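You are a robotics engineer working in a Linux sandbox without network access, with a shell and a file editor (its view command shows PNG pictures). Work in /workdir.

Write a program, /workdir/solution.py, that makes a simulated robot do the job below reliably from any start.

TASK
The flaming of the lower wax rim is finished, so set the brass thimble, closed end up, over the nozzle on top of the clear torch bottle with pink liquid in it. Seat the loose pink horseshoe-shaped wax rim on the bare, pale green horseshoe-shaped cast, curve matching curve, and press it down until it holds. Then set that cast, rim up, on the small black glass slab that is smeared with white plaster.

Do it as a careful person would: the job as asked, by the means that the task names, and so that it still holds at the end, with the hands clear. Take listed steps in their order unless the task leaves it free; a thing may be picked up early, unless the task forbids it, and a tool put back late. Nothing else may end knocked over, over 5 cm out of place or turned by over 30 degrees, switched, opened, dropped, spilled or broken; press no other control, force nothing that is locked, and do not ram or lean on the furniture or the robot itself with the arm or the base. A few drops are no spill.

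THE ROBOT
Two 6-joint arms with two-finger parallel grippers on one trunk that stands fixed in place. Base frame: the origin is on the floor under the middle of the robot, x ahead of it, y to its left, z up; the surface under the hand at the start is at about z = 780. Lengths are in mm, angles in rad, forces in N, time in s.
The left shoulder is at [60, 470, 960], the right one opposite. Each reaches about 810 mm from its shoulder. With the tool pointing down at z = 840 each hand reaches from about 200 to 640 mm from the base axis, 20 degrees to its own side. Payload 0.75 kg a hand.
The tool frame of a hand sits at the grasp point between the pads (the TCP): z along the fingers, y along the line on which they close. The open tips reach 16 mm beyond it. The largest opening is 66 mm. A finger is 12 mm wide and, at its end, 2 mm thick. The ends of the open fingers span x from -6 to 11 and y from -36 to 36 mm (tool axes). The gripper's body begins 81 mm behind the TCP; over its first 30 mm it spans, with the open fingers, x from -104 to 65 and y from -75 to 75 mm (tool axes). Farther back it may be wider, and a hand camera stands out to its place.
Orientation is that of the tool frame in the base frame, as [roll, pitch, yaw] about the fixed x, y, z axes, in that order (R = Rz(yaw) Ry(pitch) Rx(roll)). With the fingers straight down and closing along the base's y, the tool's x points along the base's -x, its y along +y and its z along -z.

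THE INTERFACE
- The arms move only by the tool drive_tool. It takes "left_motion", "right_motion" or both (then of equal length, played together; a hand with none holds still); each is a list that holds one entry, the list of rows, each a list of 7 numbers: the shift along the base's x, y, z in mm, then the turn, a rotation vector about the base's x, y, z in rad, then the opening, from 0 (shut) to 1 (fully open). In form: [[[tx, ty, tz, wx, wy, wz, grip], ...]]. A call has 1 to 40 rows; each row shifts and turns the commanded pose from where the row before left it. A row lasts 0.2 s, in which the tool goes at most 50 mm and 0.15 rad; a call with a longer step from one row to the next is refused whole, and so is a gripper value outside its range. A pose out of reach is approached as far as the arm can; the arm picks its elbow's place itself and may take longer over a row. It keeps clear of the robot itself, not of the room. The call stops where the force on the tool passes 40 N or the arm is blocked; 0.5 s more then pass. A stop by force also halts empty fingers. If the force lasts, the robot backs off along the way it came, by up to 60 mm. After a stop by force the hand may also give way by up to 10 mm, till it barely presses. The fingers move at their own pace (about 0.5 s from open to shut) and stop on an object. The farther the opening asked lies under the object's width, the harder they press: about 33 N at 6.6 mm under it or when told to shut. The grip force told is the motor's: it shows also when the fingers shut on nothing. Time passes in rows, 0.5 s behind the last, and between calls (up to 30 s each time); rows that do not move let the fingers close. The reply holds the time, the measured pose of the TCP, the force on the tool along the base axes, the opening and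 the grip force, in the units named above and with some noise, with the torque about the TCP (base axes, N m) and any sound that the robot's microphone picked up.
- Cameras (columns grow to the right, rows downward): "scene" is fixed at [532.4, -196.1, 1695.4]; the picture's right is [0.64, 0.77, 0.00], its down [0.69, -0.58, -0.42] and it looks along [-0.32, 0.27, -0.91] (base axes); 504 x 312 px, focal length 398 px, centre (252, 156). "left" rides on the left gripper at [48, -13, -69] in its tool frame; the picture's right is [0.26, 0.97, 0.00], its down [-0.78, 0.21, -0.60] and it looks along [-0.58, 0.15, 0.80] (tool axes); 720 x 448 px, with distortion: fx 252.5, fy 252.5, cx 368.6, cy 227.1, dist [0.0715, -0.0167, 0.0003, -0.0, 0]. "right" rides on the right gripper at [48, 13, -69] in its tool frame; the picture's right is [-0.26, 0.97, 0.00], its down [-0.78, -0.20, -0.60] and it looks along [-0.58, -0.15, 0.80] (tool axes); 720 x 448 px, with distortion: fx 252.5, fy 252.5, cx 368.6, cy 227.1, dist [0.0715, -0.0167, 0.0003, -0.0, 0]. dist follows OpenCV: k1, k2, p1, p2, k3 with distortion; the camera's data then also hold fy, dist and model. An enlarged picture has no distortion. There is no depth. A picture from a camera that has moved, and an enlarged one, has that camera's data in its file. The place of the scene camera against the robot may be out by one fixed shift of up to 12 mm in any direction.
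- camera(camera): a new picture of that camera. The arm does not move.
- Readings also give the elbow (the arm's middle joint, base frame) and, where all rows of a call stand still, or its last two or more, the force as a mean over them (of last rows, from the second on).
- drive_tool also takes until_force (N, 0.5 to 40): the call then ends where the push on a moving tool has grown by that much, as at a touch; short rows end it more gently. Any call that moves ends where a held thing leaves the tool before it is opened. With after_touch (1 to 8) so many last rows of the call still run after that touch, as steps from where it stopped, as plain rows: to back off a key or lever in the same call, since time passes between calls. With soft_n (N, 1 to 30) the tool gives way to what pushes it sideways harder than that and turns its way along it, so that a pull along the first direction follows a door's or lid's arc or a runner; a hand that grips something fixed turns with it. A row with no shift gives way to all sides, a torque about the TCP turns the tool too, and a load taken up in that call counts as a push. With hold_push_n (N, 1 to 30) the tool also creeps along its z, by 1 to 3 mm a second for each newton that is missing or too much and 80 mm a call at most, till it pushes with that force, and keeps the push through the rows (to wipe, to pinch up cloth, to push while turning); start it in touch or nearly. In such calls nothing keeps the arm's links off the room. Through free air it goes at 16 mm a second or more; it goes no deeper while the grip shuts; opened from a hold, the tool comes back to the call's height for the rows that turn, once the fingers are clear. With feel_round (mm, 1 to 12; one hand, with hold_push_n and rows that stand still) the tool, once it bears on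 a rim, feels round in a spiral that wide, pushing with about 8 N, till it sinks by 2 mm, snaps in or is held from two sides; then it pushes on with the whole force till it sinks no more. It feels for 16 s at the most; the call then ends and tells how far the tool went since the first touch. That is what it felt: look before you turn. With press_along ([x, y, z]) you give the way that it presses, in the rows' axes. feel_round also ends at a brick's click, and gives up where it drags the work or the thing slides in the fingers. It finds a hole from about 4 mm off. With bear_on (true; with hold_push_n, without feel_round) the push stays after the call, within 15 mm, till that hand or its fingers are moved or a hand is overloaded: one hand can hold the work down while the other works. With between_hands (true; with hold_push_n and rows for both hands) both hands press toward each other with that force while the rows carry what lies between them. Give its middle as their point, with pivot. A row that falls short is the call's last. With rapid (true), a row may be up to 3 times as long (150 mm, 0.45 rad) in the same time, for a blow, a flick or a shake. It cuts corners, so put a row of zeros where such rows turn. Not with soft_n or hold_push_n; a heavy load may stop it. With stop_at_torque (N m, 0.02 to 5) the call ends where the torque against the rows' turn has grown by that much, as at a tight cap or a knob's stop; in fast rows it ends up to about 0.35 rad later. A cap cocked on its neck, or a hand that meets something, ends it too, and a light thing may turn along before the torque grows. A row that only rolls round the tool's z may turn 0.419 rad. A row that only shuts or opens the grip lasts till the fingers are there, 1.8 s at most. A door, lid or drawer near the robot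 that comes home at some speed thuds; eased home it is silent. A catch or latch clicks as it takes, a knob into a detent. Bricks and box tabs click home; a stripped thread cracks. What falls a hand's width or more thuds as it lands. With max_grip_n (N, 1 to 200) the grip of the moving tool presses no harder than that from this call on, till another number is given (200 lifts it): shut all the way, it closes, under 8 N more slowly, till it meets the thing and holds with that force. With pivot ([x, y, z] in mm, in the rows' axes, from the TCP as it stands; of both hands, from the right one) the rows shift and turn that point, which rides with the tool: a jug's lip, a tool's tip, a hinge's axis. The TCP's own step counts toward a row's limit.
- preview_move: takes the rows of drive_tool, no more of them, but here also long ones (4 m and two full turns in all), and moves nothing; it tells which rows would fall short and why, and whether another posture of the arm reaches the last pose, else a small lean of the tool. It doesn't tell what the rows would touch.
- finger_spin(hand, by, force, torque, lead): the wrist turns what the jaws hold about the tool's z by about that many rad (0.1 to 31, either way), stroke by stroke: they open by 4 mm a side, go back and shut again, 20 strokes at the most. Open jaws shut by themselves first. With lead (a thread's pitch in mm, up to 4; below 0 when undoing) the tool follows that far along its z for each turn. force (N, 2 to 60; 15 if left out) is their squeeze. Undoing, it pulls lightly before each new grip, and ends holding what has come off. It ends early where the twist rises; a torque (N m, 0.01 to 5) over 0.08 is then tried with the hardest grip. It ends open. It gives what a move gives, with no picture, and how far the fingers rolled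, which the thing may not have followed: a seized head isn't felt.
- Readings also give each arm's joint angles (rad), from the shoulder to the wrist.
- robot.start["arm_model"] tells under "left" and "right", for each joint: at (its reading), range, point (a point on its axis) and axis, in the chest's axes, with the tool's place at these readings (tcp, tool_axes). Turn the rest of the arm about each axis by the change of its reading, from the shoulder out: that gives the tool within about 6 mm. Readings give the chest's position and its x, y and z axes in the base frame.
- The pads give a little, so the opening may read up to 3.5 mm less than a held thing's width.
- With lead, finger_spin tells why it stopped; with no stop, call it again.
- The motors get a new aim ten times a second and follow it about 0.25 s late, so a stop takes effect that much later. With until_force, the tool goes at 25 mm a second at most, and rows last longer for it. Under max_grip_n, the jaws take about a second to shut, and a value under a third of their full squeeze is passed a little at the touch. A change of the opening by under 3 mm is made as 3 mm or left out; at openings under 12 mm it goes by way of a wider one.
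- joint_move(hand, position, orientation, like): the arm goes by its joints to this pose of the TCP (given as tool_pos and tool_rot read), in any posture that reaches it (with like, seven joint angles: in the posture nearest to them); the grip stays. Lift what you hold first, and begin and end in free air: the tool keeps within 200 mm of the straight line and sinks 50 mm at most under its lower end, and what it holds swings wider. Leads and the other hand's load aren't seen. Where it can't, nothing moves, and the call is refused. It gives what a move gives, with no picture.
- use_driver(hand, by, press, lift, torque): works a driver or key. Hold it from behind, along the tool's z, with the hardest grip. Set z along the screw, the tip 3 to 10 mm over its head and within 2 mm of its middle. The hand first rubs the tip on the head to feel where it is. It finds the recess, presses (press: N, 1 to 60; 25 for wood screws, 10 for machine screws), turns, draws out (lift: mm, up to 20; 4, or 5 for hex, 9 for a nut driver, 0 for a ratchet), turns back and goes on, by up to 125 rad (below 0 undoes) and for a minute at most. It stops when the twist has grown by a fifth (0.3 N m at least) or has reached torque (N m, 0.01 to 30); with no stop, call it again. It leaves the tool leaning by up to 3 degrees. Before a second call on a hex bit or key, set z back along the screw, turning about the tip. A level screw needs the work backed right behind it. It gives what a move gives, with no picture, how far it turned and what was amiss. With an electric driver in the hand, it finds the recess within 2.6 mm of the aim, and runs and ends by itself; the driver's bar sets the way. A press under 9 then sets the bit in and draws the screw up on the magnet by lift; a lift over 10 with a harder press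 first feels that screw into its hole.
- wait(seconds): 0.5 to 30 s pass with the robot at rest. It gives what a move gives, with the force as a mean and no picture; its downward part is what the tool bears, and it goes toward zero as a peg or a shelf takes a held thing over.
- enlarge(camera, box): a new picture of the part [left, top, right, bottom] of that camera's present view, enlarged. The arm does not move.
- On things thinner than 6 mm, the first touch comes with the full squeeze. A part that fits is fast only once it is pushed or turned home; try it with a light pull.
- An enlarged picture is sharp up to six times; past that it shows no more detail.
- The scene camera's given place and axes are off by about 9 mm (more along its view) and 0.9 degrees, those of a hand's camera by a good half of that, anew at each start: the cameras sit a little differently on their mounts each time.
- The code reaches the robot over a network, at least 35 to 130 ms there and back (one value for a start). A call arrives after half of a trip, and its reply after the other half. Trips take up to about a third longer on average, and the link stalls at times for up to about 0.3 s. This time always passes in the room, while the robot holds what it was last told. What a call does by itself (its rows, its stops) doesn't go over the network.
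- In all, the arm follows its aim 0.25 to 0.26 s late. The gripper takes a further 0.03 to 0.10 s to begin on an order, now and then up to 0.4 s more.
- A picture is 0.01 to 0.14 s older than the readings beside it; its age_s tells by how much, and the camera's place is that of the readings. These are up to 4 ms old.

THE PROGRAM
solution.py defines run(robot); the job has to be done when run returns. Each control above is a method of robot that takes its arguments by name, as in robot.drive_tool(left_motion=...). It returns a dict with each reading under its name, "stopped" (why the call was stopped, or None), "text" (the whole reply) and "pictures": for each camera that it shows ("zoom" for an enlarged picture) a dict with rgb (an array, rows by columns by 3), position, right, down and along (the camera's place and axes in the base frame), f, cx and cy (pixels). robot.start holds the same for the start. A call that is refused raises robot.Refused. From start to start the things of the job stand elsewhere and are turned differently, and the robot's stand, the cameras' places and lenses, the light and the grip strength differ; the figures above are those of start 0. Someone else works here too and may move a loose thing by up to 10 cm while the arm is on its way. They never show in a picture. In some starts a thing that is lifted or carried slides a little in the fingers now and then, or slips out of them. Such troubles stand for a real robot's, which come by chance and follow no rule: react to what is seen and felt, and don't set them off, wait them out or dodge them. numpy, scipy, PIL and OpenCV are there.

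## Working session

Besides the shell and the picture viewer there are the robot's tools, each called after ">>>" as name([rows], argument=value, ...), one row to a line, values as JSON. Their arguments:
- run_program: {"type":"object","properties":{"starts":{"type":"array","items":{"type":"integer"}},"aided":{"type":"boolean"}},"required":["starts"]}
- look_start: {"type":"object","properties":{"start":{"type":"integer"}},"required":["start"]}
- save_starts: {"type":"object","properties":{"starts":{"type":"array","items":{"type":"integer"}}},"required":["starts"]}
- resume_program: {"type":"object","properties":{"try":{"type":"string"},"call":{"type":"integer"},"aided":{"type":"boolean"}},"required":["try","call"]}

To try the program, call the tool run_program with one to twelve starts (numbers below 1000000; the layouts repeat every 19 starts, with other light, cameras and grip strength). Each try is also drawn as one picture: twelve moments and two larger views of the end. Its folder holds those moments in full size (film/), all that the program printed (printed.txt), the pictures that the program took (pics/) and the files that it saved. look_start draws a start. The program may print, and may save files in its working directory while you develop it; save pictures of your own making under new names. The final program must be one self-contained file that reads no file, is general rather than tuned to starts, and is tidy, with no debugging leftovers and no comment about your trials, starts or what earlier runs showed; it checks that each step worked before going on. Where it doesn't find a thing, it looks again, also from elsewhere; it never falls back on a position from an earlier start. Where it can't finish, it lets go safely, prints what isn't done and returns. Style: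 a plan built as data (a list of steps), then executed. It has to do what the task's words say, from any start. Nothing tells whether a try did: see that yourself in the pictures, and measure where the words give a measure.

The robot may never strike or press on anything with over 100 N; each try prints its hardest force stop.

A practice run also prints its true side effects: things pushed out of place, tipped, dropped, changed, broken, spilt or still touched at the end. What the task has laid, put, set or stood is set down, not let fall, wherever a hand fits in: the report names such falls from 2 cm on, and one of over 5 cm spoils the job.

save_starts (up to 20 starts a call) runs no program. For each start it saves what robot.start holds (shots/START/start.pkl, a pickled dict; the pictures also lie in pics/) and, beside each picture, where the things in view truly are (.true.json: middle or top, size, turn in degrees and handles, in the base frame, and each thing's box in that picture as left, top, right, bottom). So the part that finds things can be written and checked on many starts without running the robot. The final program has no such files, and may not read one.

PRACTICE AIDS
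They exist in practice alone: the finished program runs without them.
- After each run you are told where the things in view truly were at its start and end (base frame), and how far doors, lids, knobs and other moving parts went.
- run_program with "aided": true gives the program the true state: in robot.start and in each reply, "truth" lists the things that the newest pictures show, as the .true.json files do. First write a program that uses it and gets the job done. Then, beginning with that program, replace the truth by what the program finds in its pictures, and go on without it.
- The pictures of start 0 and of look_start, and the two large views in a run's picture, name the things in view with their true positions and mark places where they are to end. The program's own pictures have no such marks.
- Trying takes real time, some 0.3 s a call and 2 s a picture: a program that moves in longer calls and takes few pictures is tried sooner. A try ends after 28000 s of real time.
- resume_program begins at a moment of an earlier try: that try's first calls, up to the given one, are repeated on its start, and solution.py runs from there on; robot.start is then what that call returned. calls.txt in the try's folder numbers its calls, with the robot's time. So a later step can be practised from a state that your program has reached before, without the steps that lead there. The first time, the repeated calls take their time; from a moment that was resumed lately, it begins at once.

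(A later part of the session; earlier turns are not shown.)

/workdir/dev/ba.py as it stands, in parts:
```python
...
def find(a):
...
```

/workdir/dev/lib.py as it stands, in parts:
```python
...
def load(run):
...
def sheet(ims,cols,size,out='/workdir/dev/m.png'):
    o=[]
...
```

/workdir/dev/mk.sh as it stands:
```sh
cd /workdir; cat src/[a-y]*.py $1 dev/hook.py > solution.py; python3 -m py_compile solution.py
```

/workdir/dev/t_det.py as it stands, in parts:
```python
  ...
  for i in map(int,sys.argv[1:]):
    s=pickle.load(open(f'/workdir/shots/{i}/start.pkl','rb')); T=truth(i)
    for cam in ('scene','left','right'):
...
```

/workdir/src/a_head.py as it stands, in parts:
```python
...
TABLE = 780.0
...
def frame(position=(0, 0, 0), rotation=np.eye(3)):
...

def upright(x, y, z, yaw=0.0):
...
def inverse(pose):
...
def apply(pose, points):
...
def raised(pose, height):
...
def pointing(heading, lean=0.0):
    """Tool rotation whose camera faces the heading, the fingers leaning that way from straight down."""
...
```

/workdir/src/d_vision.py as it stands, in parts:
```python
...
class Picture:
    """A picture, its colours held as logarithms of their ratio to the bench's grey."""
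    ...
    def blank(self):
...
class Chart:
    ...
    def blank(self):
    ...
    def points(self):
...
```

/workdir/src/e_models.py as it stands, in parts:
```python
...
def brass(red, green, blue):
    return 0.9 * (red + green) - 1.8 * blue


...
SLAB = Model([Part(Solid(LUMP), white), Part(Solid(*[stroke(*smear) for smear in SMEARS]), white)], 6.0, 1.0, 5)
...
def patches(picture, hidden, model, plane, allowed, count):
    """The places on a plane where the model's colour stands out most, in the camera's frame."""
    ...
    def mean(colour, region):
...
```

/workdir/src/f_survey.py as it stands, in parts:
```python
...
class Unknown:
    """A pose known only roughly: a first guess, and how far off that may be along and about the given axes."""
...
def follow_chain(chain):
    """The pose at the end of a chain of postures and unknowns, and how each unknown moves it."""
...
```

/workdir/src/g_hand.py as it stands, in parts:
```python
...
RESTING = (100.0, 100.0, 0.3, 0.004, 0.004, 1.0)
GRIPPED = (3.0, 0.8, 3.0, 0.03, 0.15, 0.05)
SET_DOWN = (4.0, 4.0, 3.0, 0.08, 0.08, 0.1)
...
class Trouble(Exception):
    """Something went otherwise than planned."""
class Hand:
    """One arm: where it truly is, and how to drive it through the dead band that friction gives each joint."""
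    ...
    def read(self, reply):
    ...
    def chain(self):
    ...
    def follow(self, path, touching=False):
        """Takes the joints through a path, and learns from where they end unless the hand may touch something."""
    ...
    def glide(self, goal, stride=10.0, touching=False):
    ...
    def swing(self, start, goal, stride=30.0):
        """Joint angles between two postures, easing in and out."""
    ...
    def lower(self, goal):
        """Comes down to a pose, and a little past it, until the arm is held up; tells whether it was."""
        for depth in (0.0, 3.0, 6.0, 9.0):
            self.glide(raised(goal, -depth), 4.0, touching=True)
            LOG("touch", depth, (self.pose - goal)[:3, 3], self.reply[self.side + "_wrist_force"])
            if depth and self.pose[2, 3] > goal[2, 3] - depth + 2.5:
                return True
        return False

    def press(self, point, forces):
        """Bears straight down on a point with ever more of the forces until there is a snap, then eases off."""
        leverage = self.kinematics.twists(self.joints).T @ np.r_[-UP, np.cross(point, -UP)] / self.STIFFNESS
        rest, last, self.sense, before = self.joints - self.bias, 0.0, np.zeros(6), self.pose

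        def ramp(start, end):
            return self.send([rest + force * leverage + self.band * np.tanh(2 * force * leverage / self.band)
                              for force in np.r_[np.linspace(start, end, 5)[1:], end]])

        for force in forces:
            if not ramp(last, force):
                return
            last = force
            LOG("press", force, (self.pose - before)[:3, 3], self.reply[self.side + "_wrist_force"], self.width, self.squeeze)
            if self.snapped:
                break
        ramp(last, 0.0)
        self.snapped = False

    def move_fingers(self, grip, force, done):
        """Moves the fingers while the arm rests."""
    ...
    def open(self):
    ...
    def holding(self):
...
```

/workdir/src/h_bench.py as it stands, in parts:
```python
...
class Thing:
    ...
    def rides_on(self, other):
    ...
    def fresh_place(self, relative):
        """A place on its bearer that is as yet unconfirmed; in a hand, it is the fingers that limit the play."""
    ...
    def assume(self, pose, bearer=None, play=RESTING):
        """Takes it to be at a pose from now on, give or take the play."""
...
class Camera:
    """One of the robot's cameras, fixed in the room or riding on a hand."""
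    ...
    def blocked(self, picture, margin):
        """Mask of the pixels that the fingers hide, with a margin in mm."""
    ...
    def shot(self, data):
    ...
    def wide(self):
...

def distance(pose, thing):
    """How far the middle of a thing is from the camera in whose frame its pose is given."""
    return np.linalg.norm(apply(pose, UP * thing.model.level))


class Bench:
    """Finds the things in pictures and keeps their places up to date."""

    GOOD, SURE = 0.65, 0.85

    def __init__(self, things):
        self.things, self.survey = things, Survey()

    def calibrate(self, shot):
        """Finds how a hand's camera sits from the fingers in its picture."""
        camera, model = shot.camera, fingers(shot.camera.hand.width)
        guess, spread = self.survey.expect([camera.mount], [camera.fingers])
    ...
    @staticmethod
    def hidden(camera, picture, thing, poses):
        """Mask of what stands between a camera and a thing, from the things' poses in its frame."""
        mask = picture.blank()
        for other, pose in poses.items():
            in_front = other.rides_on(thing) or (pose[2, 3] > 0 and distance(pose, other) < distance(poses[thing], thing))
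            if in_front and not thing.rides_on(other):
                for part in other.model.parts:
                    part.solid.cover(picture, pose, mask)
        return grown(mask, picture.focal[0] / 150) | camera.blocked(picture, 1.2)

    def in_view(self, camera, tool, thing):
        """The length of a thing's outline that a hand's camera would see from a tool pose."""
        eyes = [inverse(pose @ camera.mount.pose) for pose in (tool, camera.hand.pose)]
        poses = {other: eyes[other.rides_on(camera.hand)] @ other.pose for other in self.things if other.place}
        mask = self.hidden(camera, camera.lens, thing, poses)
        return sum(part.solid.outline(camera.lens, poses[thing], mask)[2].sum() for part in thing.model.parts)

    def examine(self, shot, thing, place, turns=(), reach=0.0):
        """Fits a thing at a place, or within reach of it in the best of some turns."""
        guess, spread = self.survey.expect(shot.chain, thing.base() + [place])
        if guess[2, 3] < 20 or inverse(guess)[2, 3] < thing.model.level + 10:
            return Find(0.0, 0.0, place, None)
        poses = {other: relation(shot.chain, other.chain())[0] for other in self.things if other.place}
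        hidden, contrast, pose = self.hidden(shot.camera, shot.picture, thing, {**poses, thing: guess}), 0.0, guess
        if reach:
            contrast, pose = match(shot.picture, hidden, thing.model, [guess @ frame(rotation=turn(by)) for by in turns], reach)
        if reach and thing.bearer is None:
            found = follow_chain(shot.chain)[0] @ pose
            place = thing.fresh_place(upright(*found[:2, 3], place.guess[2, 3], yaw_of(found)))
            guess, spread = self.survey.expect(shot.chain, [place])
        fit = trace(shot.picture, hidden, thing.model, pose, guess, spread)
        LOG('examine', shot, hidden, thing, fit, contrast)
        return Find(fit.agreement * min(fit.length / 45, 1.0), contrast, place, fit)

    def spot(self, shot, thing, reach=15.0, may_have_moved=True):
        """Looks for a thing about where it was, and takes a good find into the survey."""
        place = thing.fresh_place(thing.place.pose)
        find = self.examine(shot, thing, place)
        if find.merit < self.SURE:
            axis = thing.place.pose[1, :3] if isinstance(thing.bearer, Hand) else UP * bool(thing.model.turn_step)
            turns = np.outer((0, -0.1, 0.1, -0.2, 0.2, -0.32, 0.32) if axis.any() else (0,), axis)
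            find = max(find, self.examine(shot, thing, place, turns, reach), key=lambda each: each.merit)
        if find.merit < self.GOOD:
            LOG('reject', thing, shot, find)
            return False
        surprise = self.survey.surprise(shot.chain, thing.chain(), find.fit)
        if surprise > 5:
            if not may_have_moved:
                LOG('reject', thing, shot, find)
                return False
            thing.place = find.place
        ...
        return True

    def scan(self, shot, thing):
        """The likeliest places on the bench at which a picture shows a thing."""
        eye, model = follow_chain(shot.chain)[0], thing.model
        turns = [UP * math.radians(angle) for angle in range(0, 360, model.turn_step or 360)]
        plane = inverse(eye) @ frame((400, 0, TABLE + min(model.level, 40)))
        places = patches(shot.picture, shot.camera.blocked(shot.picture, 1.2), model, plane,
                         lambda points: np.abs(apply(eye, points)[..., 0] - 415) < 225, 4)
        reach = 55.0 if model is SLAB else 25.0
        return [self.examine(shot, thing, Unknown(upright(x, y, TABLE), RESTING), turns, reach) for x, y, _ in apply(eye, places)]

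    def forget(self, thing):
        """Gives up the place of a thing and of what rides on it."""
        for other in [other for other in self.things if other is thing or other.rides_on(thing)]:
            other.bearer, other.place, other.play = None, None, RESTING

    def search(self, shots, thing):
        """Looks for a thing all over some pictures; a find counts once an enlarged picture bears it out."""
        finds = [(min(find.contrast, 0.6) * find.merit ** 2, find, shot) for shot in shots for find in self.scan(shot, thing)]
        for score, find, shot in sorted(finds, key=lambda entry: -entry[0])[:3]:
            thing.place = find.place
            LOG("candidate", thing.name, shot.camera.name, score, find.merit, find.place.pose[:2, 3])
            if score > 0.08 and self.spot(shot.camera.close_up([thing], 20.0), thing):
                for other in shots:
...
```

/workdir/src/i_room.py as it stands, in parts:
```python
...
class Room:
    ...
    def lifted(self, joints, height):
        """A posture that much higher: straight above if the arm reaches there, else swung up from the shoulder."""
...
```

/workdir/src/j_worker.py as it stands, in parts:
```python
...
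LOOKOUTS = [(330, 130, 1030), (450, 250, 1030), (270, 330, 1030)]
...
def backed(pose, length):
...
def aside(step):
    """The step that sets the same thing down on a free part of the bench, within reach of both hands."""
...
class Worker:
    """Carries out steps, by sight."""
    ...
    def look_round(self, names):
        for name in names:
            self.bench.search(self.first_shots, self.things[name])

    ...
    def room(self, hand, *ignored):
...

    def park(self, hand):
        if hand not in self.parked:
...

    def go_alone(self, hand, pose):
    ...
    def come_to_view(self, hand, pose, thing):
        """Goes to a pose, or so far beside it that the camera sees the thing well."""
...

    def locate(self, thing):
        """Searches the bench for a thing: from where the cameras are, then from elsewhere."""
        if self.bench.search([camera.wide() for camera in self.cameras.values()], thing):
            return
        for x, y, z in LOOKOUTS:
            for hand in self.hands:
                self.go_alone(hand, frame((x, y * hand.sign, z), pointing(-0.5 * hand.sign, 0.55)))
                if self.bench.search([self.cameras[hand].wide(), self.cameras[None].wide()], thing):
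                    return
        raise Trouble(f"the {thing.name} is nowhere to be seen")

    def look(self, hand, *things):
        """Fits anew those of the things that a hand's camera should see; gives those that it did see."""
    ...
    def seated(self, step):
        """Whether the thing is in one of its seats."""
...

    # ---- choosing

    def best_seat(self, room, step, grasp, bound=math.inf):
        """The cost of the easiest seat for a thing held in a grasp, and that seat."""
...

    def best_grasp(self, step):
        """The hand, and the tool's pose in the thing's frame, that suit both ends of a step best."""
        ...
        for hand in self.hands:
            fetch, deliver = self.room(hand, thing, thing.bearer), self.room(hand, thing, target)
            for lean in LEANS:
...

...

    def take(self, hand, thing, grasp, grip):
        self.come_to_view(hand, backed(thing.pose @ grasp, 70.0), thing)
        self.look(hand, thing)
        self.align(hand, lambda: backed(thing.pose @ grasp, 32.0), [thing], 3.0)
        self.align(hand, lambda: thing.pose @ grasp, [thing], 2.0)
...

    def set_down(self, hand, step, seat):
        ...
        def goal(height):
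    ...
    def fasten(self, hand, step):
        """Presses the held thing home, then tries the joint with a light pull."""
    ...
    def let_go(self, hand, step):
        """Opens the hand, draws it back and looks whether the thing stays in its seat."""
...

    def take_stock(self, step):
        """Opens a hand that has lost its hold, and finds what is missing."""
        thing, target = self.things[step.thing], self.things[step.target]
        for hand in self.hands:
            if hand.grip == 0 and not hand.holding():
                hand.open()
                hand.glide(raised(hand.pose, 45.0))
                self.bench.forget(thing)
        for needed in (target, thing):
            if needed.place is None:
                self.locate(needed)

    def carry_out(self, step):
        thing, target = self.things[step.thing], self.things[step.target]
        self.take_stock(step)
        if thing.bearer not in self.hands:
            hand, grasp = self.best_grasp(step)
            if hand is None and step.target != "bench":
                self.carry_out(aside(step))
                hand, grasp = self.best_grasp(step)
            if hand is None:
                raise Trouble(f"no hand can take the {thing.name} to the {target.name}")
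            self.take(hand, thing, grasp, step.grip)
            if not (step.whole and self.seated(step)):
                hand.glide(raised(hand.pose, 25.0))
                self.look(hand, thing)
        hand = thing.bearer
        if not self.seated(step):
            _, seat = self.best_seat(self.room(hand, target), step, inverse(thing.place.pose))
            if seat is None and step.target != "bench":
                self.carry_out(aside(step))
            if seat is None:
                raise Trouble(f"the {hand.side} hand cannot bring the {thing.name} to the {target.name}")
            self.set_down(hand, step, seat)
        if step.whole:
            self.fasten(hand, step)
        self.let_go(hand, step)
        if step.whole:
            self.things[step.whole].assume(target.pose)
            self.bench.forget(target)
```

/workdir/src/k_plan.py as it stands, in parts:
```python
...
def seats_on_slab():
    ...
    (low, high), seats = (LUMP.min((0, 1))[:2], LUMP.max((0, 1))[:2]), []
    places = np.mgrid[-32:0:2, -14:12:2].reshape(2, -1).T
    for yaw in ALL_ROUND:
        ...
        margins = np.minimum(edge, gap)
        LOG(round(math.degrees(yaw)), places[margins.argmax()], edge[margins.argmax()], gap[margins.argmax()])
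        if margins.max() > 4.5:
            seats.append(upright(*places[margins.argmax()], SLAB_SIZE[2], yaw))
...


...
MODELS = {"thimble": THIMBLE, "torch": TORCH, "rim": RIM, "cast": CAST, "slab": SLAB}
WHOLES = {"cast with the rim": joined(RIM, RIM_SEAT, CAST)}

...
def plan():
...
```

View /workdir/dev/m.png

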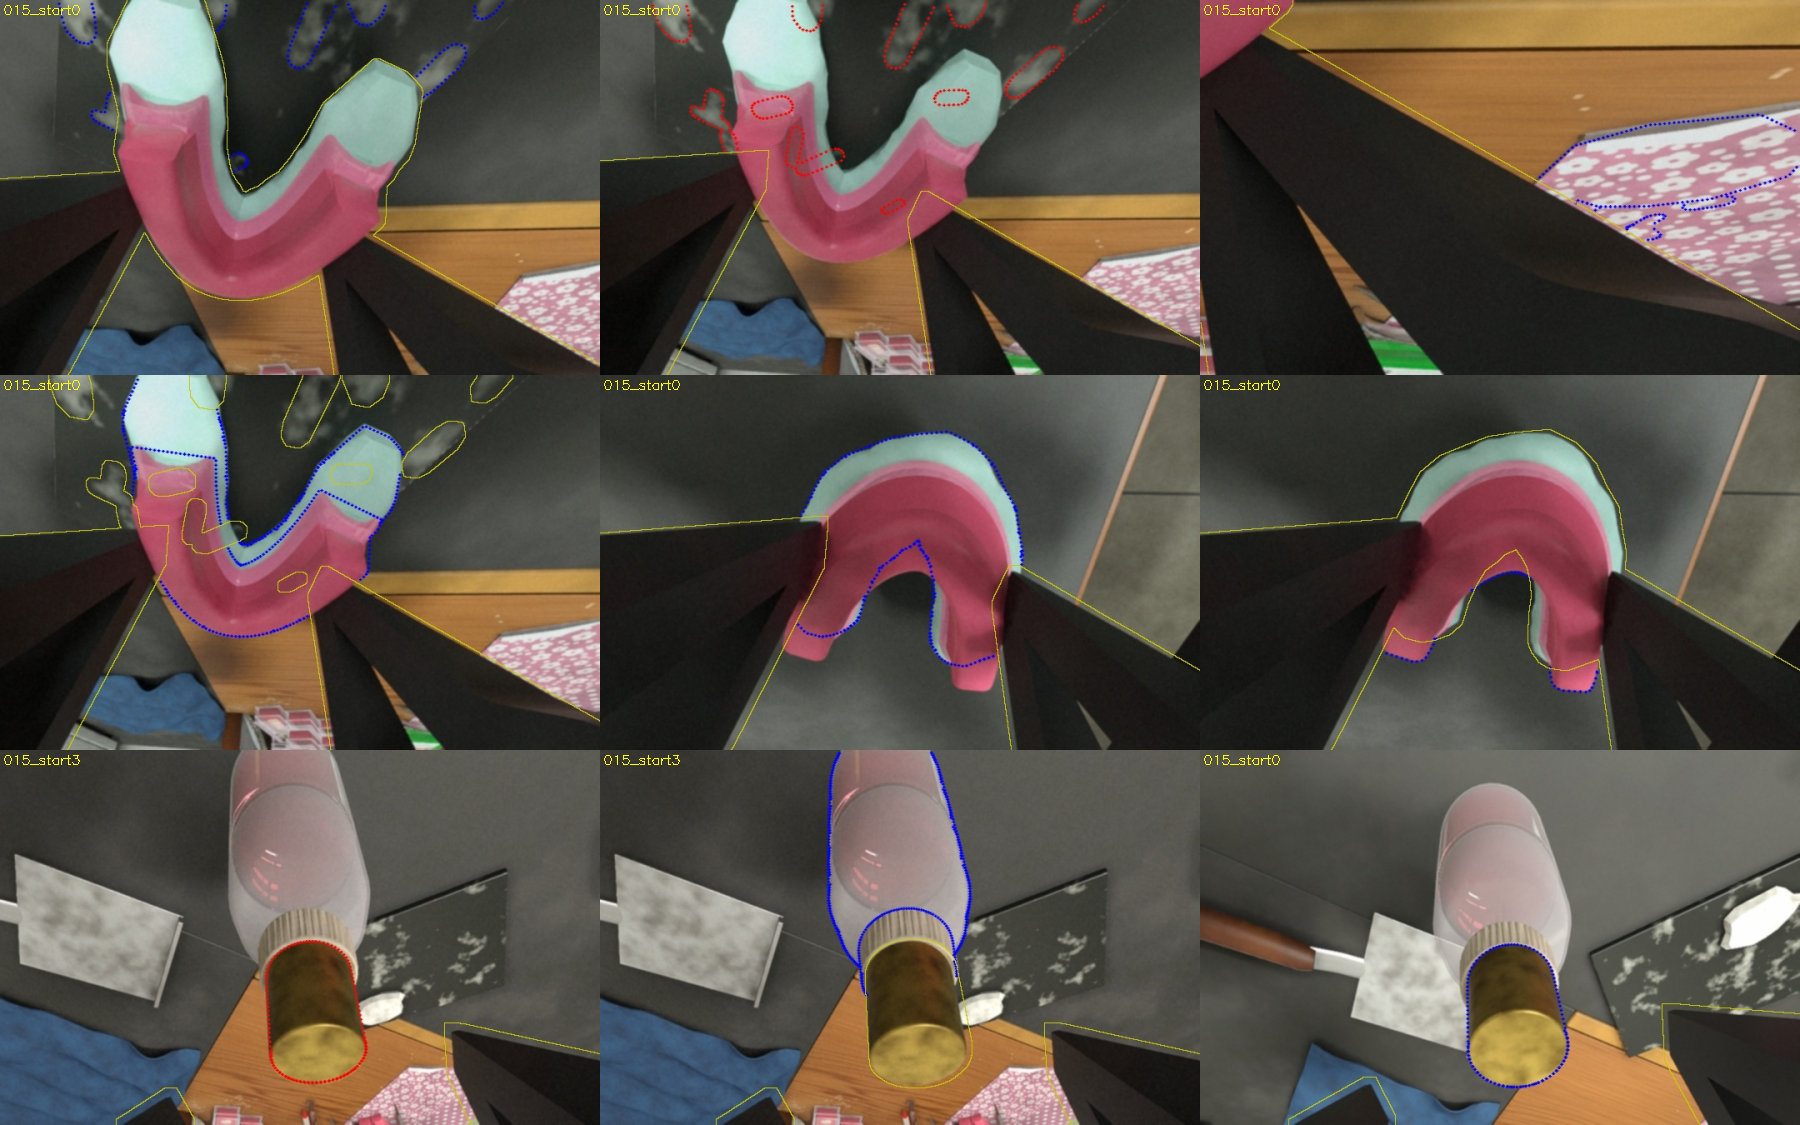

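```bash
cd /workdir; cat dev/replay.py; cat > dev/_t.py <<'E'
from lib import *
L=load('015_start3')
e=L[34]; p=e['rep']['pictures']['zoom']; rgb=p['rgb']; print(rgb.shape)
class F: start=L[0]['rep']
h=Hand(F,'right'); c=Camera(F,'right',h); print(c.grey)
P=Picture(p,c.grey); col=np.moveaxis(P.colours,0,2)
s=rgb.shape[1]/600
for n,(x,y) in dict(top=(320,300),side=(310,230),side2=(280,240),side3=(345,235),wood=(220,290),wood2=(390,310),edge=(420,290),cap=(310,175),bench=(100,50),cloth=(60,310),body=(300,100)).items():
    v=col[int(y*s)-3:int(y*s)+4,int(x*s)-3:int(x*s)+4].reshape(-1,3); m=v.mean(0); print(n,m,'r-g %.2f g-b %.2f'%(m[0]-m[1],m[1]-m[2]),v.std(0))
r,g,b=P.colours
t1=brass(r,g,b); t2=np.minimum(t1,1.7*(g-b)-2.6*(r-g))
sheet([rgb,t1*128+64,t2*128+64],3,(600,380))
E
cd dev; python3 _t.py
```

```text
from lib import *
import lib
from t_det import draw,NAMES
VERB=False
def LOG(*a):
    if VERB: print(*[round(float(x),2) if isinstance(x,(float,np.floating)) else x for x in a])
lib.LOG=LOG
class Fake:
    def __init__(s,start): s.start=start
def replay(run,ims=None,quiet=False):
    L=load(run); rb=Fake(L[0]['rep'])
    hands={s:Hand(rb,s) for s in ('left','right')}; bodies={s:Body(h) for s,h in hands.items()}
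    cams={n:Camera(rb,n,bodies.get(n)) for n in ('scene','left','right')}
    things={v[0]:Thing(k,v[1]) for k,v in NAMES.items()}; B=Bench(list(things.values()))
    rec=[]
    add=B.survey.add
    cur={}
    def add2(c,t,f): add(c,t,f); rec.append((cur['shot'],cur.get('thing'),t,f,cur.get('hidden'),cur.get('truth')))
    B.survey.add=add2
    hid=B.hidden
    def hid2(*a): cur['hidden']=hid(*a); return cur['hidden']
    B.hidden=hid2
    truth={t['name']:t for t in rb.start['truth']}
    shots={n:c.shot(rb.start['pictures'][n]) for n,c in cams.items()}
    for s in hands: cur.update(shot=shots[s],thing=None,hidden=None); B.calibrate(shots[s])
    for tn,t in things.items():
        finds=sorted([(B.scan(sh,t),sh) for sh in shots.values()],key=lambda a:-a[0].merit)
        cur.update(shot=finds[0][1],thing=t,truth=truth.get(tn))
        if not B.accept(finds[0][1],t,finds[0][0]): print('NOT FOUND',t.name); continue
        for f,sh in finds[1:]:
            cur.update(shot=sh); B.spot(sh,t,45)
    def err(tn):
        P=things[tn].pose; T=truth[tn]
        return np.r_[P[:2,3]-T['centre'][:2],math.degrees(wrapped(yaw_of(P)-math.radians(T['yaw'])))*bool(things[tn].model.turn_step)].round(1)
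    if not quiet: print(run,'survey',*[err(tn) for tn in things if things[tn].place])
    for e in L[1:]:
        for h in hands.values():
            if h.side+'_tool_rot' in e['rep']: h.read(e['rep'])
        for t in e['rep'].get('truth',[]): truth[t['name']]=t
        if e['f']=='camera': raw=e
        if e['f']=='enlarge' and e['tag'] in things:
            t=things[e['tag']]; cam=cams[e['k']['camera']]; d=e['rep']['pictures']['zoom']; sh=cam.shot(d)
            cur.update(shot=sh,thing=t,truth=truth[e['tag']]); before=t.pose; old=t.place; ok=B.spot(sh,t)
            if not ok:
                w=cam.shot(raw['rep']['pictures'][cam.name]); cur.update(shot=w); ok2=B.accept(w,t,B.scan(w,t)); cur.update(shot=sh); ok=B.spot(sh,t); print('   rescan',t.name,ok2,ok)
            f=rec[-1][3]; tool=follow_chain(cam.body.chain())[0]
            if not quiet: print(f'  {t.name:8s} ok {ok} new {old is not t.place} ag {f.agreement:.2f} len {f.length:.0f} err',err(e['tag']),'stance',difference(cam.body.stance.pose)*[1,1,1,57,57,57],'tool err',np.r_[tool[:3,3]-cam.body.hand.pose[:3,3],57.3*turn_vector(tool[:3,:3]@cam.body.hand.pose[:3,:3].T)].round(1))
            if ims is not None:
                im=d['rgb'].copy(); draw(im,sh.picture,cur['hidden'],t.model,f.pose,(0,0,255) if ok else (255,0,0)); ims.setdefault(t.name,[]).append(im)
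    if not quiet:
        for s in hands: print('  ',s,'b',bodies[s].errors.angles*1000,'mount',cams[s].mount.miss()*[1,1,1,57,57,57],'fingers',cams[s].fingers.miss()*[1,1,1,57,57,57])
    return B,rec,cams
if __name__=='__main__':
    ims={}
    for s in sys.argv[1:]: replay(f'008_start{s}',ims)
    sheet(sum([v[:4] for v in ims.values()],[]),4,(480,300))
(450, 720, 3)
[86.48 85.   79.23]
top [ 0.76  0.6  -0.03] r-g 0.16 g-b 0.63 [0.02 0.03 0.03]
side [-0.06 -0.31 -0.99] r-g 0.25 g-b 0.67 [0.02 0.02 0.04]
side2 [-0.25 -0.44 -1.09] r-g 0.19 g-b 0.65 [0.02 0.02 0.06]
side3 [ 0.09 -0.15 -0.72] r-g 0.23 g-b 0.58 [0.04 0.03 0.04]
wood [ 0.7   0.32 -0.15] r-g 0.38 g-b 0.47 [0.06 0.05 0.04]
wood2 [ 0.73  0.35 -0.15] r-g 0.38 g-b 0.50 [0.01 0.02 0.03]
edge [ 0.75  0.45 -0.1 ] r-g 0.30 g-b 0.55 [0.15 0.2  0.24]
cap [0.66 0.58 0.51] r-g 0.07 g-b 0.07 [0.08 0.09 0.1 ]
bench [-0.31 -0.32 -0.32] r-g 0.01 g-b 0.01 [0.02 0.02 0.03]
cloth [-0.27  0.05  0.4 ] r-g -0.32 g-b -0.34 [0.04 0.04 0.04]
body [0.64 0.5  0.55] r-g 0.13 g-b -0.05 [0.01 0.01 0.01]
```

View /workdir/dev/m.png

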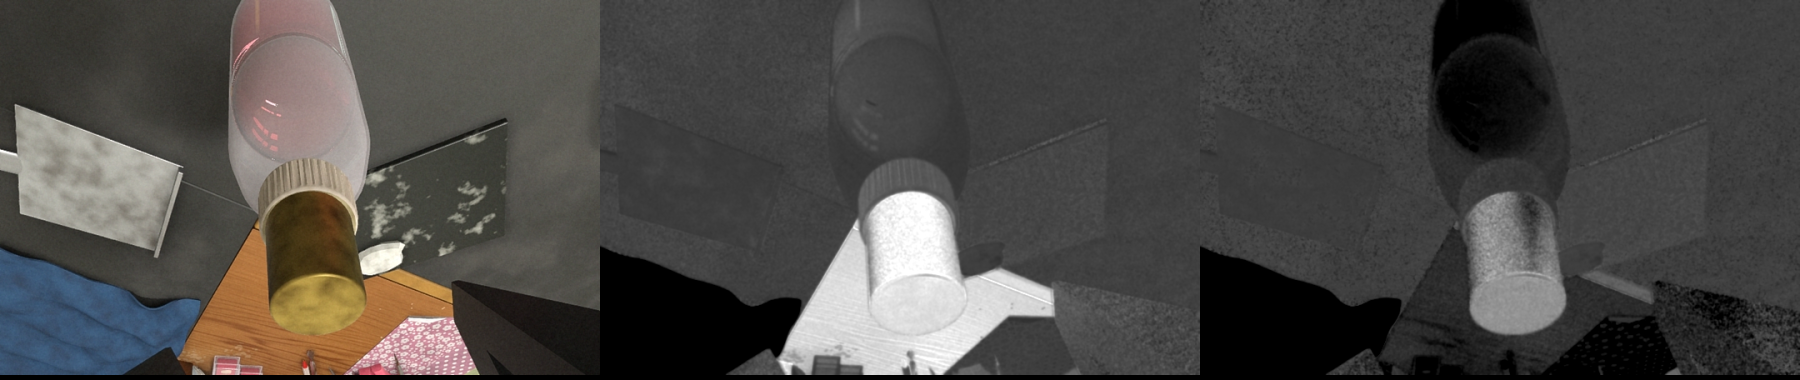

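View /workdir/start0/pics/000_scene.png

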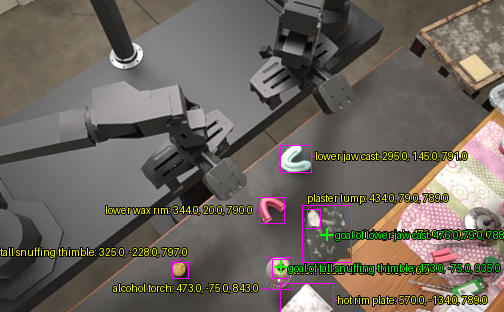

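```bash
cd /workdir; cp -r src dev/src_v2; python3 - <<'E'
import re
def sub(f,a,b):
    s=open(f).read(); assert s.count(a)==1,(f,a,s.count(a)); open(f,'w').write(s.replace(a,b))
sub('src/e_models.py',"return 0.9 * (red + green) - 1.8 * blue","return 0.9 * (red + green) - 1.8 * blue - 4.0 * np.maximum(red - green - 0.24, 0)")
sub('src/g_hand.py',"GRIPPED =","FALLEN = (100.0, 100.0, 5.0, 0.12, 0.12, 1.0)\nGRIPPED =")
sub('src/g_hand.py',"if depth and self.pose[2, 3] > goal[2, 3] - depth + 2.5:","if self.snapped or depth and self.pose[2, 3] > goal[2, 3] - depth + 2.5:")
sub('src/g_hand.py','''        for depth in (0.0, 3.0, 6.0, 9.0):
''','''        self.snapped = False
        for depth in (0.0, 3.0, 6.0, 9.0):
''')
f='src/h_bench.py'
sub(f,"GOOD, SURE = 0.65, 0.85","FAIR, GOOD, SURE = 0.45, 0.68, 0.85")
sub(f,'''    def hidden(camera, picture, thing, poses):
        """Mask of what stands between a camera and a thing, from the things' poses in its frame."""
        mask = picture.blank()
        for other, pose in poses.items():
            in_front = other.rides_on(thing) or (pose[2, 3] > 0 and distance(pose, other) < distance(poses[thing], thing))
            if in_front and not thing.rides_on(other):
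''','''    def hidden(camera, eye, picture, thing, poses):
        """Mask of what hides a thing: the fingers and what stands higher, or level with it and nearer.

        The poses of the things are in the frame of the camera, whose own pose is the eye.
        """
        mask = picture.blank()
        for other, pose in poses.items():
            higher = eye[2, :3] @ (pose - poses[thing])[:3, 3]
            if pose[2, 3] > 0 and (higher > 3 or higher > -3 and distance(pose, other) < distance(poses[thing], thing)):
''')
sub(f,'''        eyes = [inverse(pose @ camera.mount.pose) for pose in (tool, camera.hand.pose)]
        poses = {other: eyes[other.rides_on(camera.hand)] @ other.pose for other in self.things if other.place}
        mask = self.hidden(camera, camera.lens, thing, poses)
''','''        eyes = [pose @ camera.mount.pose for pose in (tool, camera.hand.pose)]
        poses = {other: inverse(eyes[other.rides_on(camera.hand)]) @ other.pose for other in self.things if other.place}
        mask = self.hidden(camera, eyes[0], camera.lens, thing, poses)
''')
sub(f,'''        hidden, contrast, pose = self.hidden(shot.camera, shot.picture, thing, {**poses, thing: guess}), 0.0, guess
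''','''        eye, contrast, pose = follow_chain(shot.chain)[0], 0.0, guess
        hidden = self.hidden(shot.camera, eye, shot.picture, thing, {**poses, thing: guess})
''')
sub(f,"found = follow_chain(shot.chain)[0] @ pose","found = eye @ pose")
sub(f,'''        if find.merit < self.GOOD:
            LOG('reject', thing, shot, find)
            return False
        surprise = self.survey.surprise(shot.chain, thing.chain(), find.fit)
        if surprise > 5:
            if not may_have_moved:
''','''        if find.merit < (self.FAIR if thing.place in self.survey.slots or thing.bearer else self.GOOD):
            LOG('reject', thing, shot, find)
            return False
        surprise = self.survey.surprise(shot.chain, thing.chain(), find.fit)
        if surprise > 5:
            if not may_have_moved or find.merit < self.GOOD:
''')
sub(f,'''    def scan(self, shot, thing):
        """The likeliest places on the bench at which a picture shows a thing."""
''','''    def scan(self, shot, thing, hints):
        """How well a picture shows a thing at the likeliest places on the bench, and at some hinted ones."""
''')
sub(f,'''        places = patches(shot.picture, shot.camera.blocked(shot.picture, 1.2), model, plane,
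                         lambda points: np.abs(apply(eye, points)[..., 0] - 415) < 225, 4)
        reach = 55.0 if model is SLAB else 25.0
        return [self.examine(shot, thing, Unknown(upright(x, y, TABLE), RESTING), turns, reach) for x, y, _ in apply(eye, places)]
''','''        places = patches(shot.picture, shot.camera.blocked(shot.picture, 1.2), model, plane,
                         lambda points: on_bench(apply(eye, points), 0.0), 4)
        poses = [upright(x, y, TABLE) for x, y, _ in apply(eye, places)] + hints
        finds = [self.examine(shot, thing, thing.fresh_place(pose), turns, 55.0 if model is SLAB else 25.0) for pose in poses]
        return [find for find in finds if on_bench(find.place.pose[:3, 3], 25.0)]
''')
sub(f,'''    def forget(self, thing):
        """Gives up the place of a thing and of what rides on it."""
        for other in [other for other in self.things if other is thing or other.rides_on(thing)]:
            other.bearer, other.place, other.play = None, None, RESTING

    def search(self, shots, thing):
''','''    def forget(self, thing):
        """Gives up the place of a thing and of what rides on it."""
        for other in [other for other in self.things if other is thing or other.rides_on(thing)]:
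            other.bearer, other.place, other.play = None, None, FALLEN if other.bearer else RESTING

    def search(self, shots, thing, hints):
''')
sub(f,"self.scan(shot, thing)]","self.scan(shot, thing, hints)]")
sub(f,"score > 0.08 and","score > 0.13 and")
sub(f,'''def distance(pose, thing):''','''def on_bench(points, margin):
    return np.abs(points[..., 0] - 410) < 230 - margin


def distance(pose, thing):''')
f='src/j_worker.py'
sub(f,"self.bench.search(self.first_shots, self.things[name])","self.bench.search(self.first_shots, self.things[name], [])")
sub(f,'''    def locate(self, thing):
        """Searches the bench for a thing: from where the cameras are, then from elsewhere."""
        if self.bench.search([camera.wide() for camera in self.cameras.values()], thing):
            return
        for x, y, z in LOOKOUTS:
            for hand in self.hands:
                self.go_alone(hand, frame((x, y * hand.sign, z), pointing(-0.5 * hand.sign, 0.55)))
                if self.bench.search([self.cameras[hand].wide(), self.cameras[None].wide()], thing):
                    return
''','''    def locate(self, thing, hints):
        """Searches for a thing: from where the hands are, then from higher up, then from elsewhere."""
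        for level in (TABLE + 90, TABLE + 230):
            for hand in self.hands:
                self.rise(hand, level)
            if self.bench.search([camera.wide() for camera in self.cameras.values()], thing, hints):
                return
        for x, y, z in LOOKOUTS:
            for hand in self.hands:
                self.go_alone(hand, frame((x, y * hand.sign, z), pointing(-0.5 * hand.sign, 0.55)))
                if self.bench.search([self.cameras[hand].wide(), self.cameras[None].wide()], thing, hints):
                    return
''')
sub(f,'''    def park(self, hand):''','''    def rise(self, hand, level):
        height = level - hand.pose[2, 3]
        if height > 5:
            hand.follow(hand.swing(hand.joints, self.room(hand).lifted(hand.joints, height)))

    def park(self, hand):''')
sub(f,'''    def take(self, hand, thing, grasp, grip):
        self.come_to_view(hand, backed(thing.pose @ grasp, 70.0), thing)
        self.look(hand, thing)
''','''    def take(self, hand, thing, grasp, grip):
''')
sub(f,"self.room(hand, thing, thing.bearer), self.room(hand, thing, target)","self.room(hand, thing, *self.under(thing)), self.room(hand, thing, target)")
sub(f,'''    # ---- choosing
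''','''    def under(self, thing):
        """The things on which a thing lies."""
        return [other for other in self.bench.things if other.place and other is not thing
                and other.pose[2, 3] < thing.pose[2, 3] - 3 and np.linalg.norm((other.pose - thing.pose)[:2, 3]) < 50]

    # ---- choosing
''')
s=open(f).read(); i=s.index("    def take_stock")
s=s[:i]+'''    def take_stock(self, step):
        """Opens a hand that has lost its hold, and finds what is missing."""
        thing, target = self.things[step.thing], self.things[step.target]
        for hand in self.hands:
            if hand.grip == 0 and not hand.holding():
                self.bench.forget(thing)
                hand.open()
                self.rise(hand, hand.pose[2, 3] + 45)
        if target.place is None:
            self.locate(target, [])
        if thing.place is None:
            self.locate(thing, [target.pose @ step.seats[0]])

    def carry_out(self, step):
        """Does what is left to do of a step."""
        thing, target = self.things[step.thing], self.things[step.target]
        self.take_stock(step)
        if thing.bearer not in self.hands:
            hand, grasp = self.best_grasp(step)
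            if hand is None and step.target != "bench":
                self.carry_out(aside(step))
                hand, grasp = self.best_grasp(step)
            if hand is None:
                raise Trouble(f"no hand can take the {thing.name} to the {target.name}")
            self.come_to_view(hand, backed(thing.pose @ grasp, 70.0), thing)
            if self.look(hand, thing) and self.seated(step) and not step.whole:
                return
            self.take(hand, thing, grasp, step.grip)
            if not self.seated(step):
                hand.glide(raised(hand.pose, 25.0))
                self.look(hand, thing)
        hand = thing.bearer
        if not self.seated(step):
            _, seat = self.best_seat(self.room(hand, target), step, inverse(thing.place.pose))
            if seat is None and step.target != "bench":
                self.carry_out(aside(step))
            if seat is None:
                raise Trouble(f"the {hand.side} hand cannot bring the {thing.name} to the {target.name}")
            self.set_down(hand, step, seat)
        if step.whole:
            self.fasten(hand, step)
        self.let_go(hand, step)
        if step.whole:
            self.things[step.whole].assume(target.pose)
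            self.bench.forget(target)
'''
open(f,'w').write(s)
sub('src/k_plan.py',"        LOG(round(math.degrees(yaw)), places[margins.argmax()], edge[margins.argmax()], gap[margins.argmax()])\n","")
sub('src/k_plan.py',"np.mgrid[-32:0:2, -14:12:2]","np.mgrid[-32:0:2, -18:12:2]")
E
cat > dev/t0.py <<'E'
from lib import *
import lib
def LOG(*a):
    if a[0] in('grasp','candidate'): print('   ',*[round(float(x),2) if isinstance(x,(float,np.floating)) else x for x in a],end=';')
lib.LOG=LOG
class Fake:
    def __init__(s,start): s.start=start
    def enlarge(s,camera,box):
        p=s.start['pictures'][camera]; return {'pictures':{'zoom':p}}
for i in map(int,sys.argv[1:]):
    t0=time.time(); w=Worker(Fake(pickle.load(open(f'/workdir/shots/{i}/start.pkl','rb'))),{**MODELS,**WHOLES}); w.look_round(MODELS)
    print('\n',i,[n for n,t in w.things.items() if not t.place],round(time.time()-t0,1))
    w.things['cast with the rim'].assume(w.things['cast'].pose)
    for st in plan():
        if st.thing in WHOLES: w.things['cast'].place=w.things['rim'].place=None
        else: w.things['cast with the rim'].bulk=w.things['cast'].bulk
        try: t0=time.time(); w.best_grasp(st); print('      ',round(time.time()-t0,1))
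        except Exception as e: print('   ',repr(e))
E
cd dev; export OMP_NUM_THREADS=1; (python3 t0.py 0 1 2 3 4 5 6 7 8 9 > /tmp/a.txt 2>&1 &  python3 t0.py 10 11 12 13 14 15 16 17 18 > /tmp/b.txt 2>&1; wait); cat /tmp/a.txt /tmp/b.txt | sed 's/candidate //g; s/\[[-0-9. ]*\];/;/g; s/  */ /g' | tr '\n' ' ' | sed "s/ thimble/\nthimble/g"
```

```text
thimble left 0.57 0.97 ; torch scene 0.34 0.9 ; rim right 0.44 0.86 ; cast left 0.44 0.86 ; slab left 0.54 0.95 ;  0 ['cast with the rim'] 10.1  grasp 0.55 right ; 0.3  grasp 3.26 left ; 0.1  grasp 0.23 left ; 0.0 
thimble left 0.56 0.97 ; torch scene 0.39 0.88 ; rim right 0.47 0.89 ; cast left 0.48 0.94 ; slab scene 0.55 0.96 ;  1 ['cast with the rim'] 10.2  grasp 0.99 left ; 0.3  grasp 3.37 left ; 0.0  grasp 0.16 left ; 0.1 
thimble left 0.59 0.99 ; torch right 0.48 0.89 ; rim right 0.46 0.88 ; cast scene 0.36 0.77 ; slab scene 0.56 0.97 ;  2 ['cast with the rim'] 9.7  grasp 1.11 right ; 0.3  grasp 3.41 left ; 0.1  grasp 0.34 left ; 0.0 
thimble right 0.57 0.97 ; torch scene 0.37 0.93 ; rim right 0.48 0.89 ; cast left 0.42 0.84 ; slab left 0.57 0.97 ;  3 ['cast with the rim'] 9.9  grasp 0.69 right ; 0.3  grasp 3.93 left ; 0.1  grasp 0.08 left ; 0.1 
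thimble scene 0.55 0.96 ; torch right 0.49 0.9 ; rim right 0.44 0.85 ; cast right 0.49 0.91 ; slab scene 0.56 0.96 ;  4 ['cast with the rim'] 9.9  grasp 0.81 right ; 0.3  grasp 3.25 left ; 0.1  grasp 0.73 left ; 0.0 
thimble scene 0.37 0.83 ; torch scene 0.38 0.84 ; rim right 0.44 0.86 ; cast left 0.5 0.91 ; slab left 0.56 0.97 ;  5 ['cast with the rim'] 10.4  grasp 0.47 right ; 0.5  grasp 3.18 left ; 0.1  grasp 0.1 left ; 0.0 
thimble right 0.55 0.97 ; torch left 0.41 0.91 ; rim left 0.47 0.89 ; cast right 0.42 0.84 ; slab left 0.54 0.95 ;  6 ['cast with the rim'] 10.8  grasp 1.31 right ; 0.5  grasp 3.29 left ; 0.1  grasp 0.09 left ; 0.1 
thimble right 0.53 0.94 ; torch right 0.39 0.89 ; rim left 0.32 0.73 ; cast scene 0.36 0.77 ; slab scene 0.56 0.96 ;  7 ['cast with the rim'] 10.8  grasp 0.31 right ; 0.4  grasp inf None None; 0.0  grasp 0.44 left ; 0.0 
thimble left 0.54 0.95 ; torch right 0.52 0.94 ; rim right 0.51 0.92 ; cast left 0.36 0.77 ; slab left 0.54 0.95 ;  8 ['cast with the rim'] 10.9  grasp 2.17 right ; 0.3  grasp 3.45 left ; 0.1  grasp 0.1 left ; 0.0 
thimble scene 0.44 0.9 ; torch right 0.43 0.86 ; rim right 0.46 0.87 ; cast scene 0.35 0.76 ; slab scene 0.56 0.97 ;  9 ['cast with the rim'] 10.9  grasp 0.07 right ; 0.4  grasp 3.2 left ; 0.1  grasp 0.2 left ; 0.0 
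thimble right 0.58 0.98 ; torch right 0.49 0.9 ; rim right 0.43 0.85 ; cast right 0.39 0.8 ; slab left 0.57 0.97 ;  10 ['cast with the rim'] 10.1  grasp 0.25 right ; 0.3  grasp 3.33 left ; 0.1  grasp 0.08 left ; 0.0 
thimble right 0.56 0.97 ; torch right 0.52 0.93 ; rim right 0.46 0.88 ; cast right 0.36 0.77 ; slab scene 0.48 0.93 ;  11 ['cast with the rim'] 10.2  grasp 0.61 right ; 0.3  grasp 3.16 left ; 0.1  grasp 0.12 left ; 0.0 
thimble scene 0.4 0.92 ; torch left 0.51 0.97 ; rim left 0.46 0.88 ; cast scene 0.42 0.84 ; slab scene 0.51 0.94 ;  12 ['cast with the rim'] 9.8  grasp 0.2 right ; 0.5  grasp 7.1 left ; 0.1  grasp 0.1 left ; 0.1 
thimble right 0.55 0.96 ; torch right 0.49 0.9 ; rim right 0.46 0.88 ; cast left 0.5 0.92 ; slab left 0.56 0.97 ;  13 ['cast with the rim'] 9.8  grasp 0.54 right ; 0.3  grasp 5.32 left ; 0.1  grasp 0.11 left ; 0.1 
thimble right 0.5 0.91 ; torch right 0.49 0.91 ; rim left 0.43 0.85 ; cast right 0.45 0.87 ; slab left 0.57 0.98 ;  14 ['cast with the rim'] 9.8  grasp 1.57 right ; 0.2  grasp 3.22 left ; 0.0  grasp 0.08 left ; 0.0 
thimble right 0.24 0.75 ; torch right 0.54 0.95 ; rim right 0.45 0.87 ; cast right 0.52 0.93 ; slab left 0.58 0.99 ;  15 ['cast with the rim'] 10.2  grasp 0.35 right ; 0.5  grasp 3.42 left ; 0.1  grasp 0.05 left ; 0.0 
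thimble right 0.56 0.97 ; torch scene 0.34 0.88 ; rim right 0.42 0.84 ; cast left 0.36 0.86 ; slab left 0.57 0.98 ;  16 ['cast with the rim'] 11.0  grasp 0.62 right ; 0.3  grasp 3.58 left ; 0.1  grasp 0.26 left ; 0.0 
thimble left 0.58 0.98 ; torch right 0.41 0.83 ; rim left 0.44 0.85 ; cast right 0.42 0.84 ; slab left 0.55 0.96 ;  17 ['cast with the rim'] 11.0  grasp 0.19 right ; 0.3  grasp 4.72 left ; 0.1  grasp 0.93 left ; 0.0 
thimble right 0.55 0.96 ; torch right 0.42 0.84 ; rim right 0.43 0.84 ; cast left 0.51 0.92 ; slab left 0.59 0.99 ;  18 ['cast with the rim'] 11.5  grasp 0.94 right ; 0.5  grasp 3.42 left ; 0.1  grasp 0.21 left ; 0.0 
```

```bash
cd /workdir/dev; cat > _t.py <<'E'
from lib import *
import lib
lib.LOG=lambda *a:None
class Fake:
    def __init__(s,start): s.start=start
ims=[]
for i in range(19):
    st=pickle.load(open(f'/workdir/shots/{i}/start.pkl','rb')); rb=Fake(st); out=[]
    for n in ('scene','right'):
        T=[t for t in json.load(open(glob.glob(f'/workdir/shots/{i}/pics/*{n}.true.json')[0])) if 'thimble' in t['name']] if 1 else 0
        if not T: continue
        h=Hand(rb,n) if n!='scene' else None; c=Camera(rb,n,h); P=Picture(st['pictures'][n],c.grey); l,t,r,b=map(int,T[0]['box'])
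        R,G,B=P.colours[:,t:b+1,l:r+1]; m=(0.9*(R+G)-1.8*B)>0.7
        if m.sum()>10: out.append((n,np.percentile((R-G)[m],[10,50,90]),np.percentile((G-B)[m],[10,50,90])))
    print(i,*out)
E
python3 _t.py
```

```text
Traceback (most recent call last):
  File "/workdir/dev/_t.py", line 10, in <module>
    T=[t for t in json.load(open(glob.glob(f'/workdir/shots/{i}/pics/*{n}.true.json')[0])) if 'thimble' in t['name']] if 1 else 0
                                                                                                           ~^^^^^^^^
TypeError: string indices must be integers, not 'str'
```

```bash
cd /workdir/dev; head -c 600 ../shots/0/pics/*scene.true.json; echo; sed -i "s/true.json')\[0\])) if/true.json')[0]))['things'] if/" _t.py; python3 _t.py
```

```text
{"time_s": 0.0, "things": [{"name": "tall snuffing thimble", "centre": [325.0, -228.0, 797.0], "size": [30.0, 29.0, 34.0], "yaw": -35.0, "tilt": 0, "foot_top_z": [780.0, 814.0], "box": [172, 262, 188, 278]}, {"name": "torch head", "centre": [473.0, -75.0, 916.0], "size": [34.0, 33.0, 44.0], "yaw": 21.0, "tilt": 0, "foot_top_z": [894.0, 939.0], "box": [272, 259, 289, 278]}, {"name": "lower jaw cast", "centre": [295.0, 145.0, 791.0], "size": [72.0, 70.0, 21.0], "yaw": -15.0, "tilt": 0, "foot_top_z": [780.0, 801.0], "box": [280, 145, 311, 172]}, {"name": "mixing slab", "centre": [476.0, 79.0, 782
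0 ('scene', array([0.12, 0.14, 0.16]), array([0.39, 0.54, 0.61])) ('right', array([0.13, 0.16, 0.19]), array([0.44, 0.61, 0.69]))
1 ('scene', array([0.09, 0.11, 0.13]), array([0.37, 0.46, 0.5 ])) ('right', array([0.12, 0.15, 0.18]), array([0.41, 0.59, 0.64]))Traceback (most recent call last):
  File "/workdir/dev/_t.py", line 12, in <module>
    h=Hand(rb,n) if n!='scene' else None; c=Camera(rb,n,h); P=Picture(st['pictures'][n],c.grey); l,t,r,b=map(int,T[0]['box'])
                                                                                                                 ~~~~^^^^^^^
KeyError: 'box'
```

```bash
cd /workdir/dev; sed -i "s/if 'thimble' in t\['name'\]\]/if 'thimble' in t['name'] and 'box' in t]/" _t.py; python3 _t.py | sed 's/array//g'
```

```text
0 ('scene', ([0.12, 0.14, 0.16]), ([0.39, 0.54, 0.61])) ('right', ([0.13, 0.16, 0.19]), ([0.44, 0.61, 0.69]))
1 ('scene', ([0.09, 0.11, 0.13]), ([0.37, 0.46, 0.5 ])) ('right', ([0.12, 0.15, 0.18]), ([0.41, 0.59, 0.64]))
2 ('scene', ([0.11, 0.14, 0.15]), ([0.38, 0.49, 0.54]))
3 ('scene', ([0.11, 0.12, 0.14]), ([0.37, 0.43, 0.5 ])) ('right', ([0.13, 0.15, 0.17]), ([0.42, 0.59, 0.65]))
4 ('scene', ([0.12, 0.15, 0.17]), ([0.38, 0.56, 0.64])) ('right', ([0.13, 0.16, 0.18]), ([0.42, 0.62, 0.69]))
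5 ('scene', ([0.12, 0.14, 0.17]), ([0.39, 0.5 , 0.62])) ('right', ([0.03, 0.08, 0.13]), ([0.38, 0.41, 0.46]))
6 ('scene', ([0.1 , 0.15, 0.19]), ([0.35, 0.42, 0.49])) ('right', ([0.04, 0.11, 0.18]), ([0.38, 0.43, 0.51]))
7 ('scene', ([0.1 , 0.12, 0.13]), ([0.37, 0.49, 0.55])) ('right', ([0.12, 0.14, 0.17]), ([0.41, 0.58, 0.64]))
8 ('scene', ([0.11, 0.13, 0.19]), ([0.35, 0.47, 0.6 ])) ('right', ([0.12, 0.14, 0.15]), ([0.41, 0.57, 0.61]))
9 ('scene', ([0.11, 0.13, 0.14]), ([0.39, 0.5 , 0.55])) ('right', ([0.02, 0.09, 0.14]), ([0.38, 0.44, 0.48]))
10 ('scene', ([0.12, 0.15, 0.16]), ([0.37, 0.53, 0.64])) ('right', ([0.13, 0.16, 0.18]), ([0.4 , 0.58, 0.65]))
11 ('scene', ([0.11, 0.13, 0.17]), ([0.38, 0.51, 0.62])) ('right', ([0.13, 0.14, 0.16]), ([0.42, 0.58, 0.62]))
12 ('scene', ([0.11, 0.14, 0.17]), ([0.35, 0.44, 0.54])) ('right', ([0.07, 0.11, 0.14]), ([0.4 , 0.46, 0.51]))
13 ('scene', ([0.12, 0.14, 0.15]), ([0.37, 0.48, 0.58])) ('right', ([0.13, 0.15, 0.17]), ([0.42, 0.6 , 0.66]))
14 ('scene', ([0.03, 0.09, 0.2 ]), ([0.35, 0.4 , 0.6 ])) ('right', ([0.12, 0.15, 0.19]), ([0.43, 0.59, 0.66]))
15 ('right', ([0.05, 0.12, 0.21]), ([0.37, 0.42, 0.53]))
16 ('scene', ([0.12, 0.16, 0.18]), ([0.37, 0.54, 0.68])) ('right', ([0.13, 0.16, 0.18]), ([0.42, 0.62, 0.68]))
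17 ('scene', ([0.11, 0.13, 0.2 ]), ([0.36, 0.45, 0.57])) ('right', ([0.12, 0.14, 0.15]), ([0.4 , 0.51, 0.54]))
18 ('scene', ([0.11, 0.13, 0.15]), ([0.36, 0.43, 0.52])) ('right', ([0.07, 0.12, 0.21]), ([0.38, 0.45, 0.53]))
```

```bash
cd /workdir/dev; python3 - <<'E'
s=open('t0.py').read()
s=s.replace("    w.things['cast with the rim'].assume(w.things['cast'].pose)\n","").replace("if st.thing in WHOLES: w.things['cast'].place","if st.thing in WHOLES: w.things['cast with the rim'].assume(w.things['cast'].pose); w.things['cast'].place").replace("        else: w.things['cast with the rim'].bulk=w.things['cast'].bulk\n","").replace("in('grasp','candidate')","in('grasp',)")
open('t0.py','w').write(s)
E
export OMP_NUM_THREADS=1; python3 t0.py 7 12 13 17 | tr '\n' ' '; cd ..; bash dev/mk.sh
```

```text
  7 ['cast with the rim'] 11.5     grasp 0.31 right [ -6.84  15.33 -54.47];       0.3     grasp inf None None;       0.0     grasp 0.44 left [  6.52  -5.52 -56.36];       0.0   12 ['cast with the rim'] 11.1     grasp 0.2 right [ -6.95   4.92 -56.36];       0.5     grasp 2.85 left [ 32.23   0.42 -47.01];       0.0     grasp 0.1 left [ -3.96  -7.59 -56.35];       0.1   13 ['cast with the rim'] 11.2     grasp 0.54 right [ -1.32  16.75 -54.47];       0.3     grasp 2.27 left [ 16.89   0.28 -54.44];       0.0     grasp 0.11 left [ -6.86  -5.06 -56.36];       0.0   17 ['cast with the rim'] 10.5     grasp 0.19 right [ -7.33   4.46 -56.35];       0.2     grasp 1.66 left [ 16.88  -0.04 -54.44];       0.0     grasp 0.93 left [ 13.41 -10.35 -54.42];       0.0 
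```

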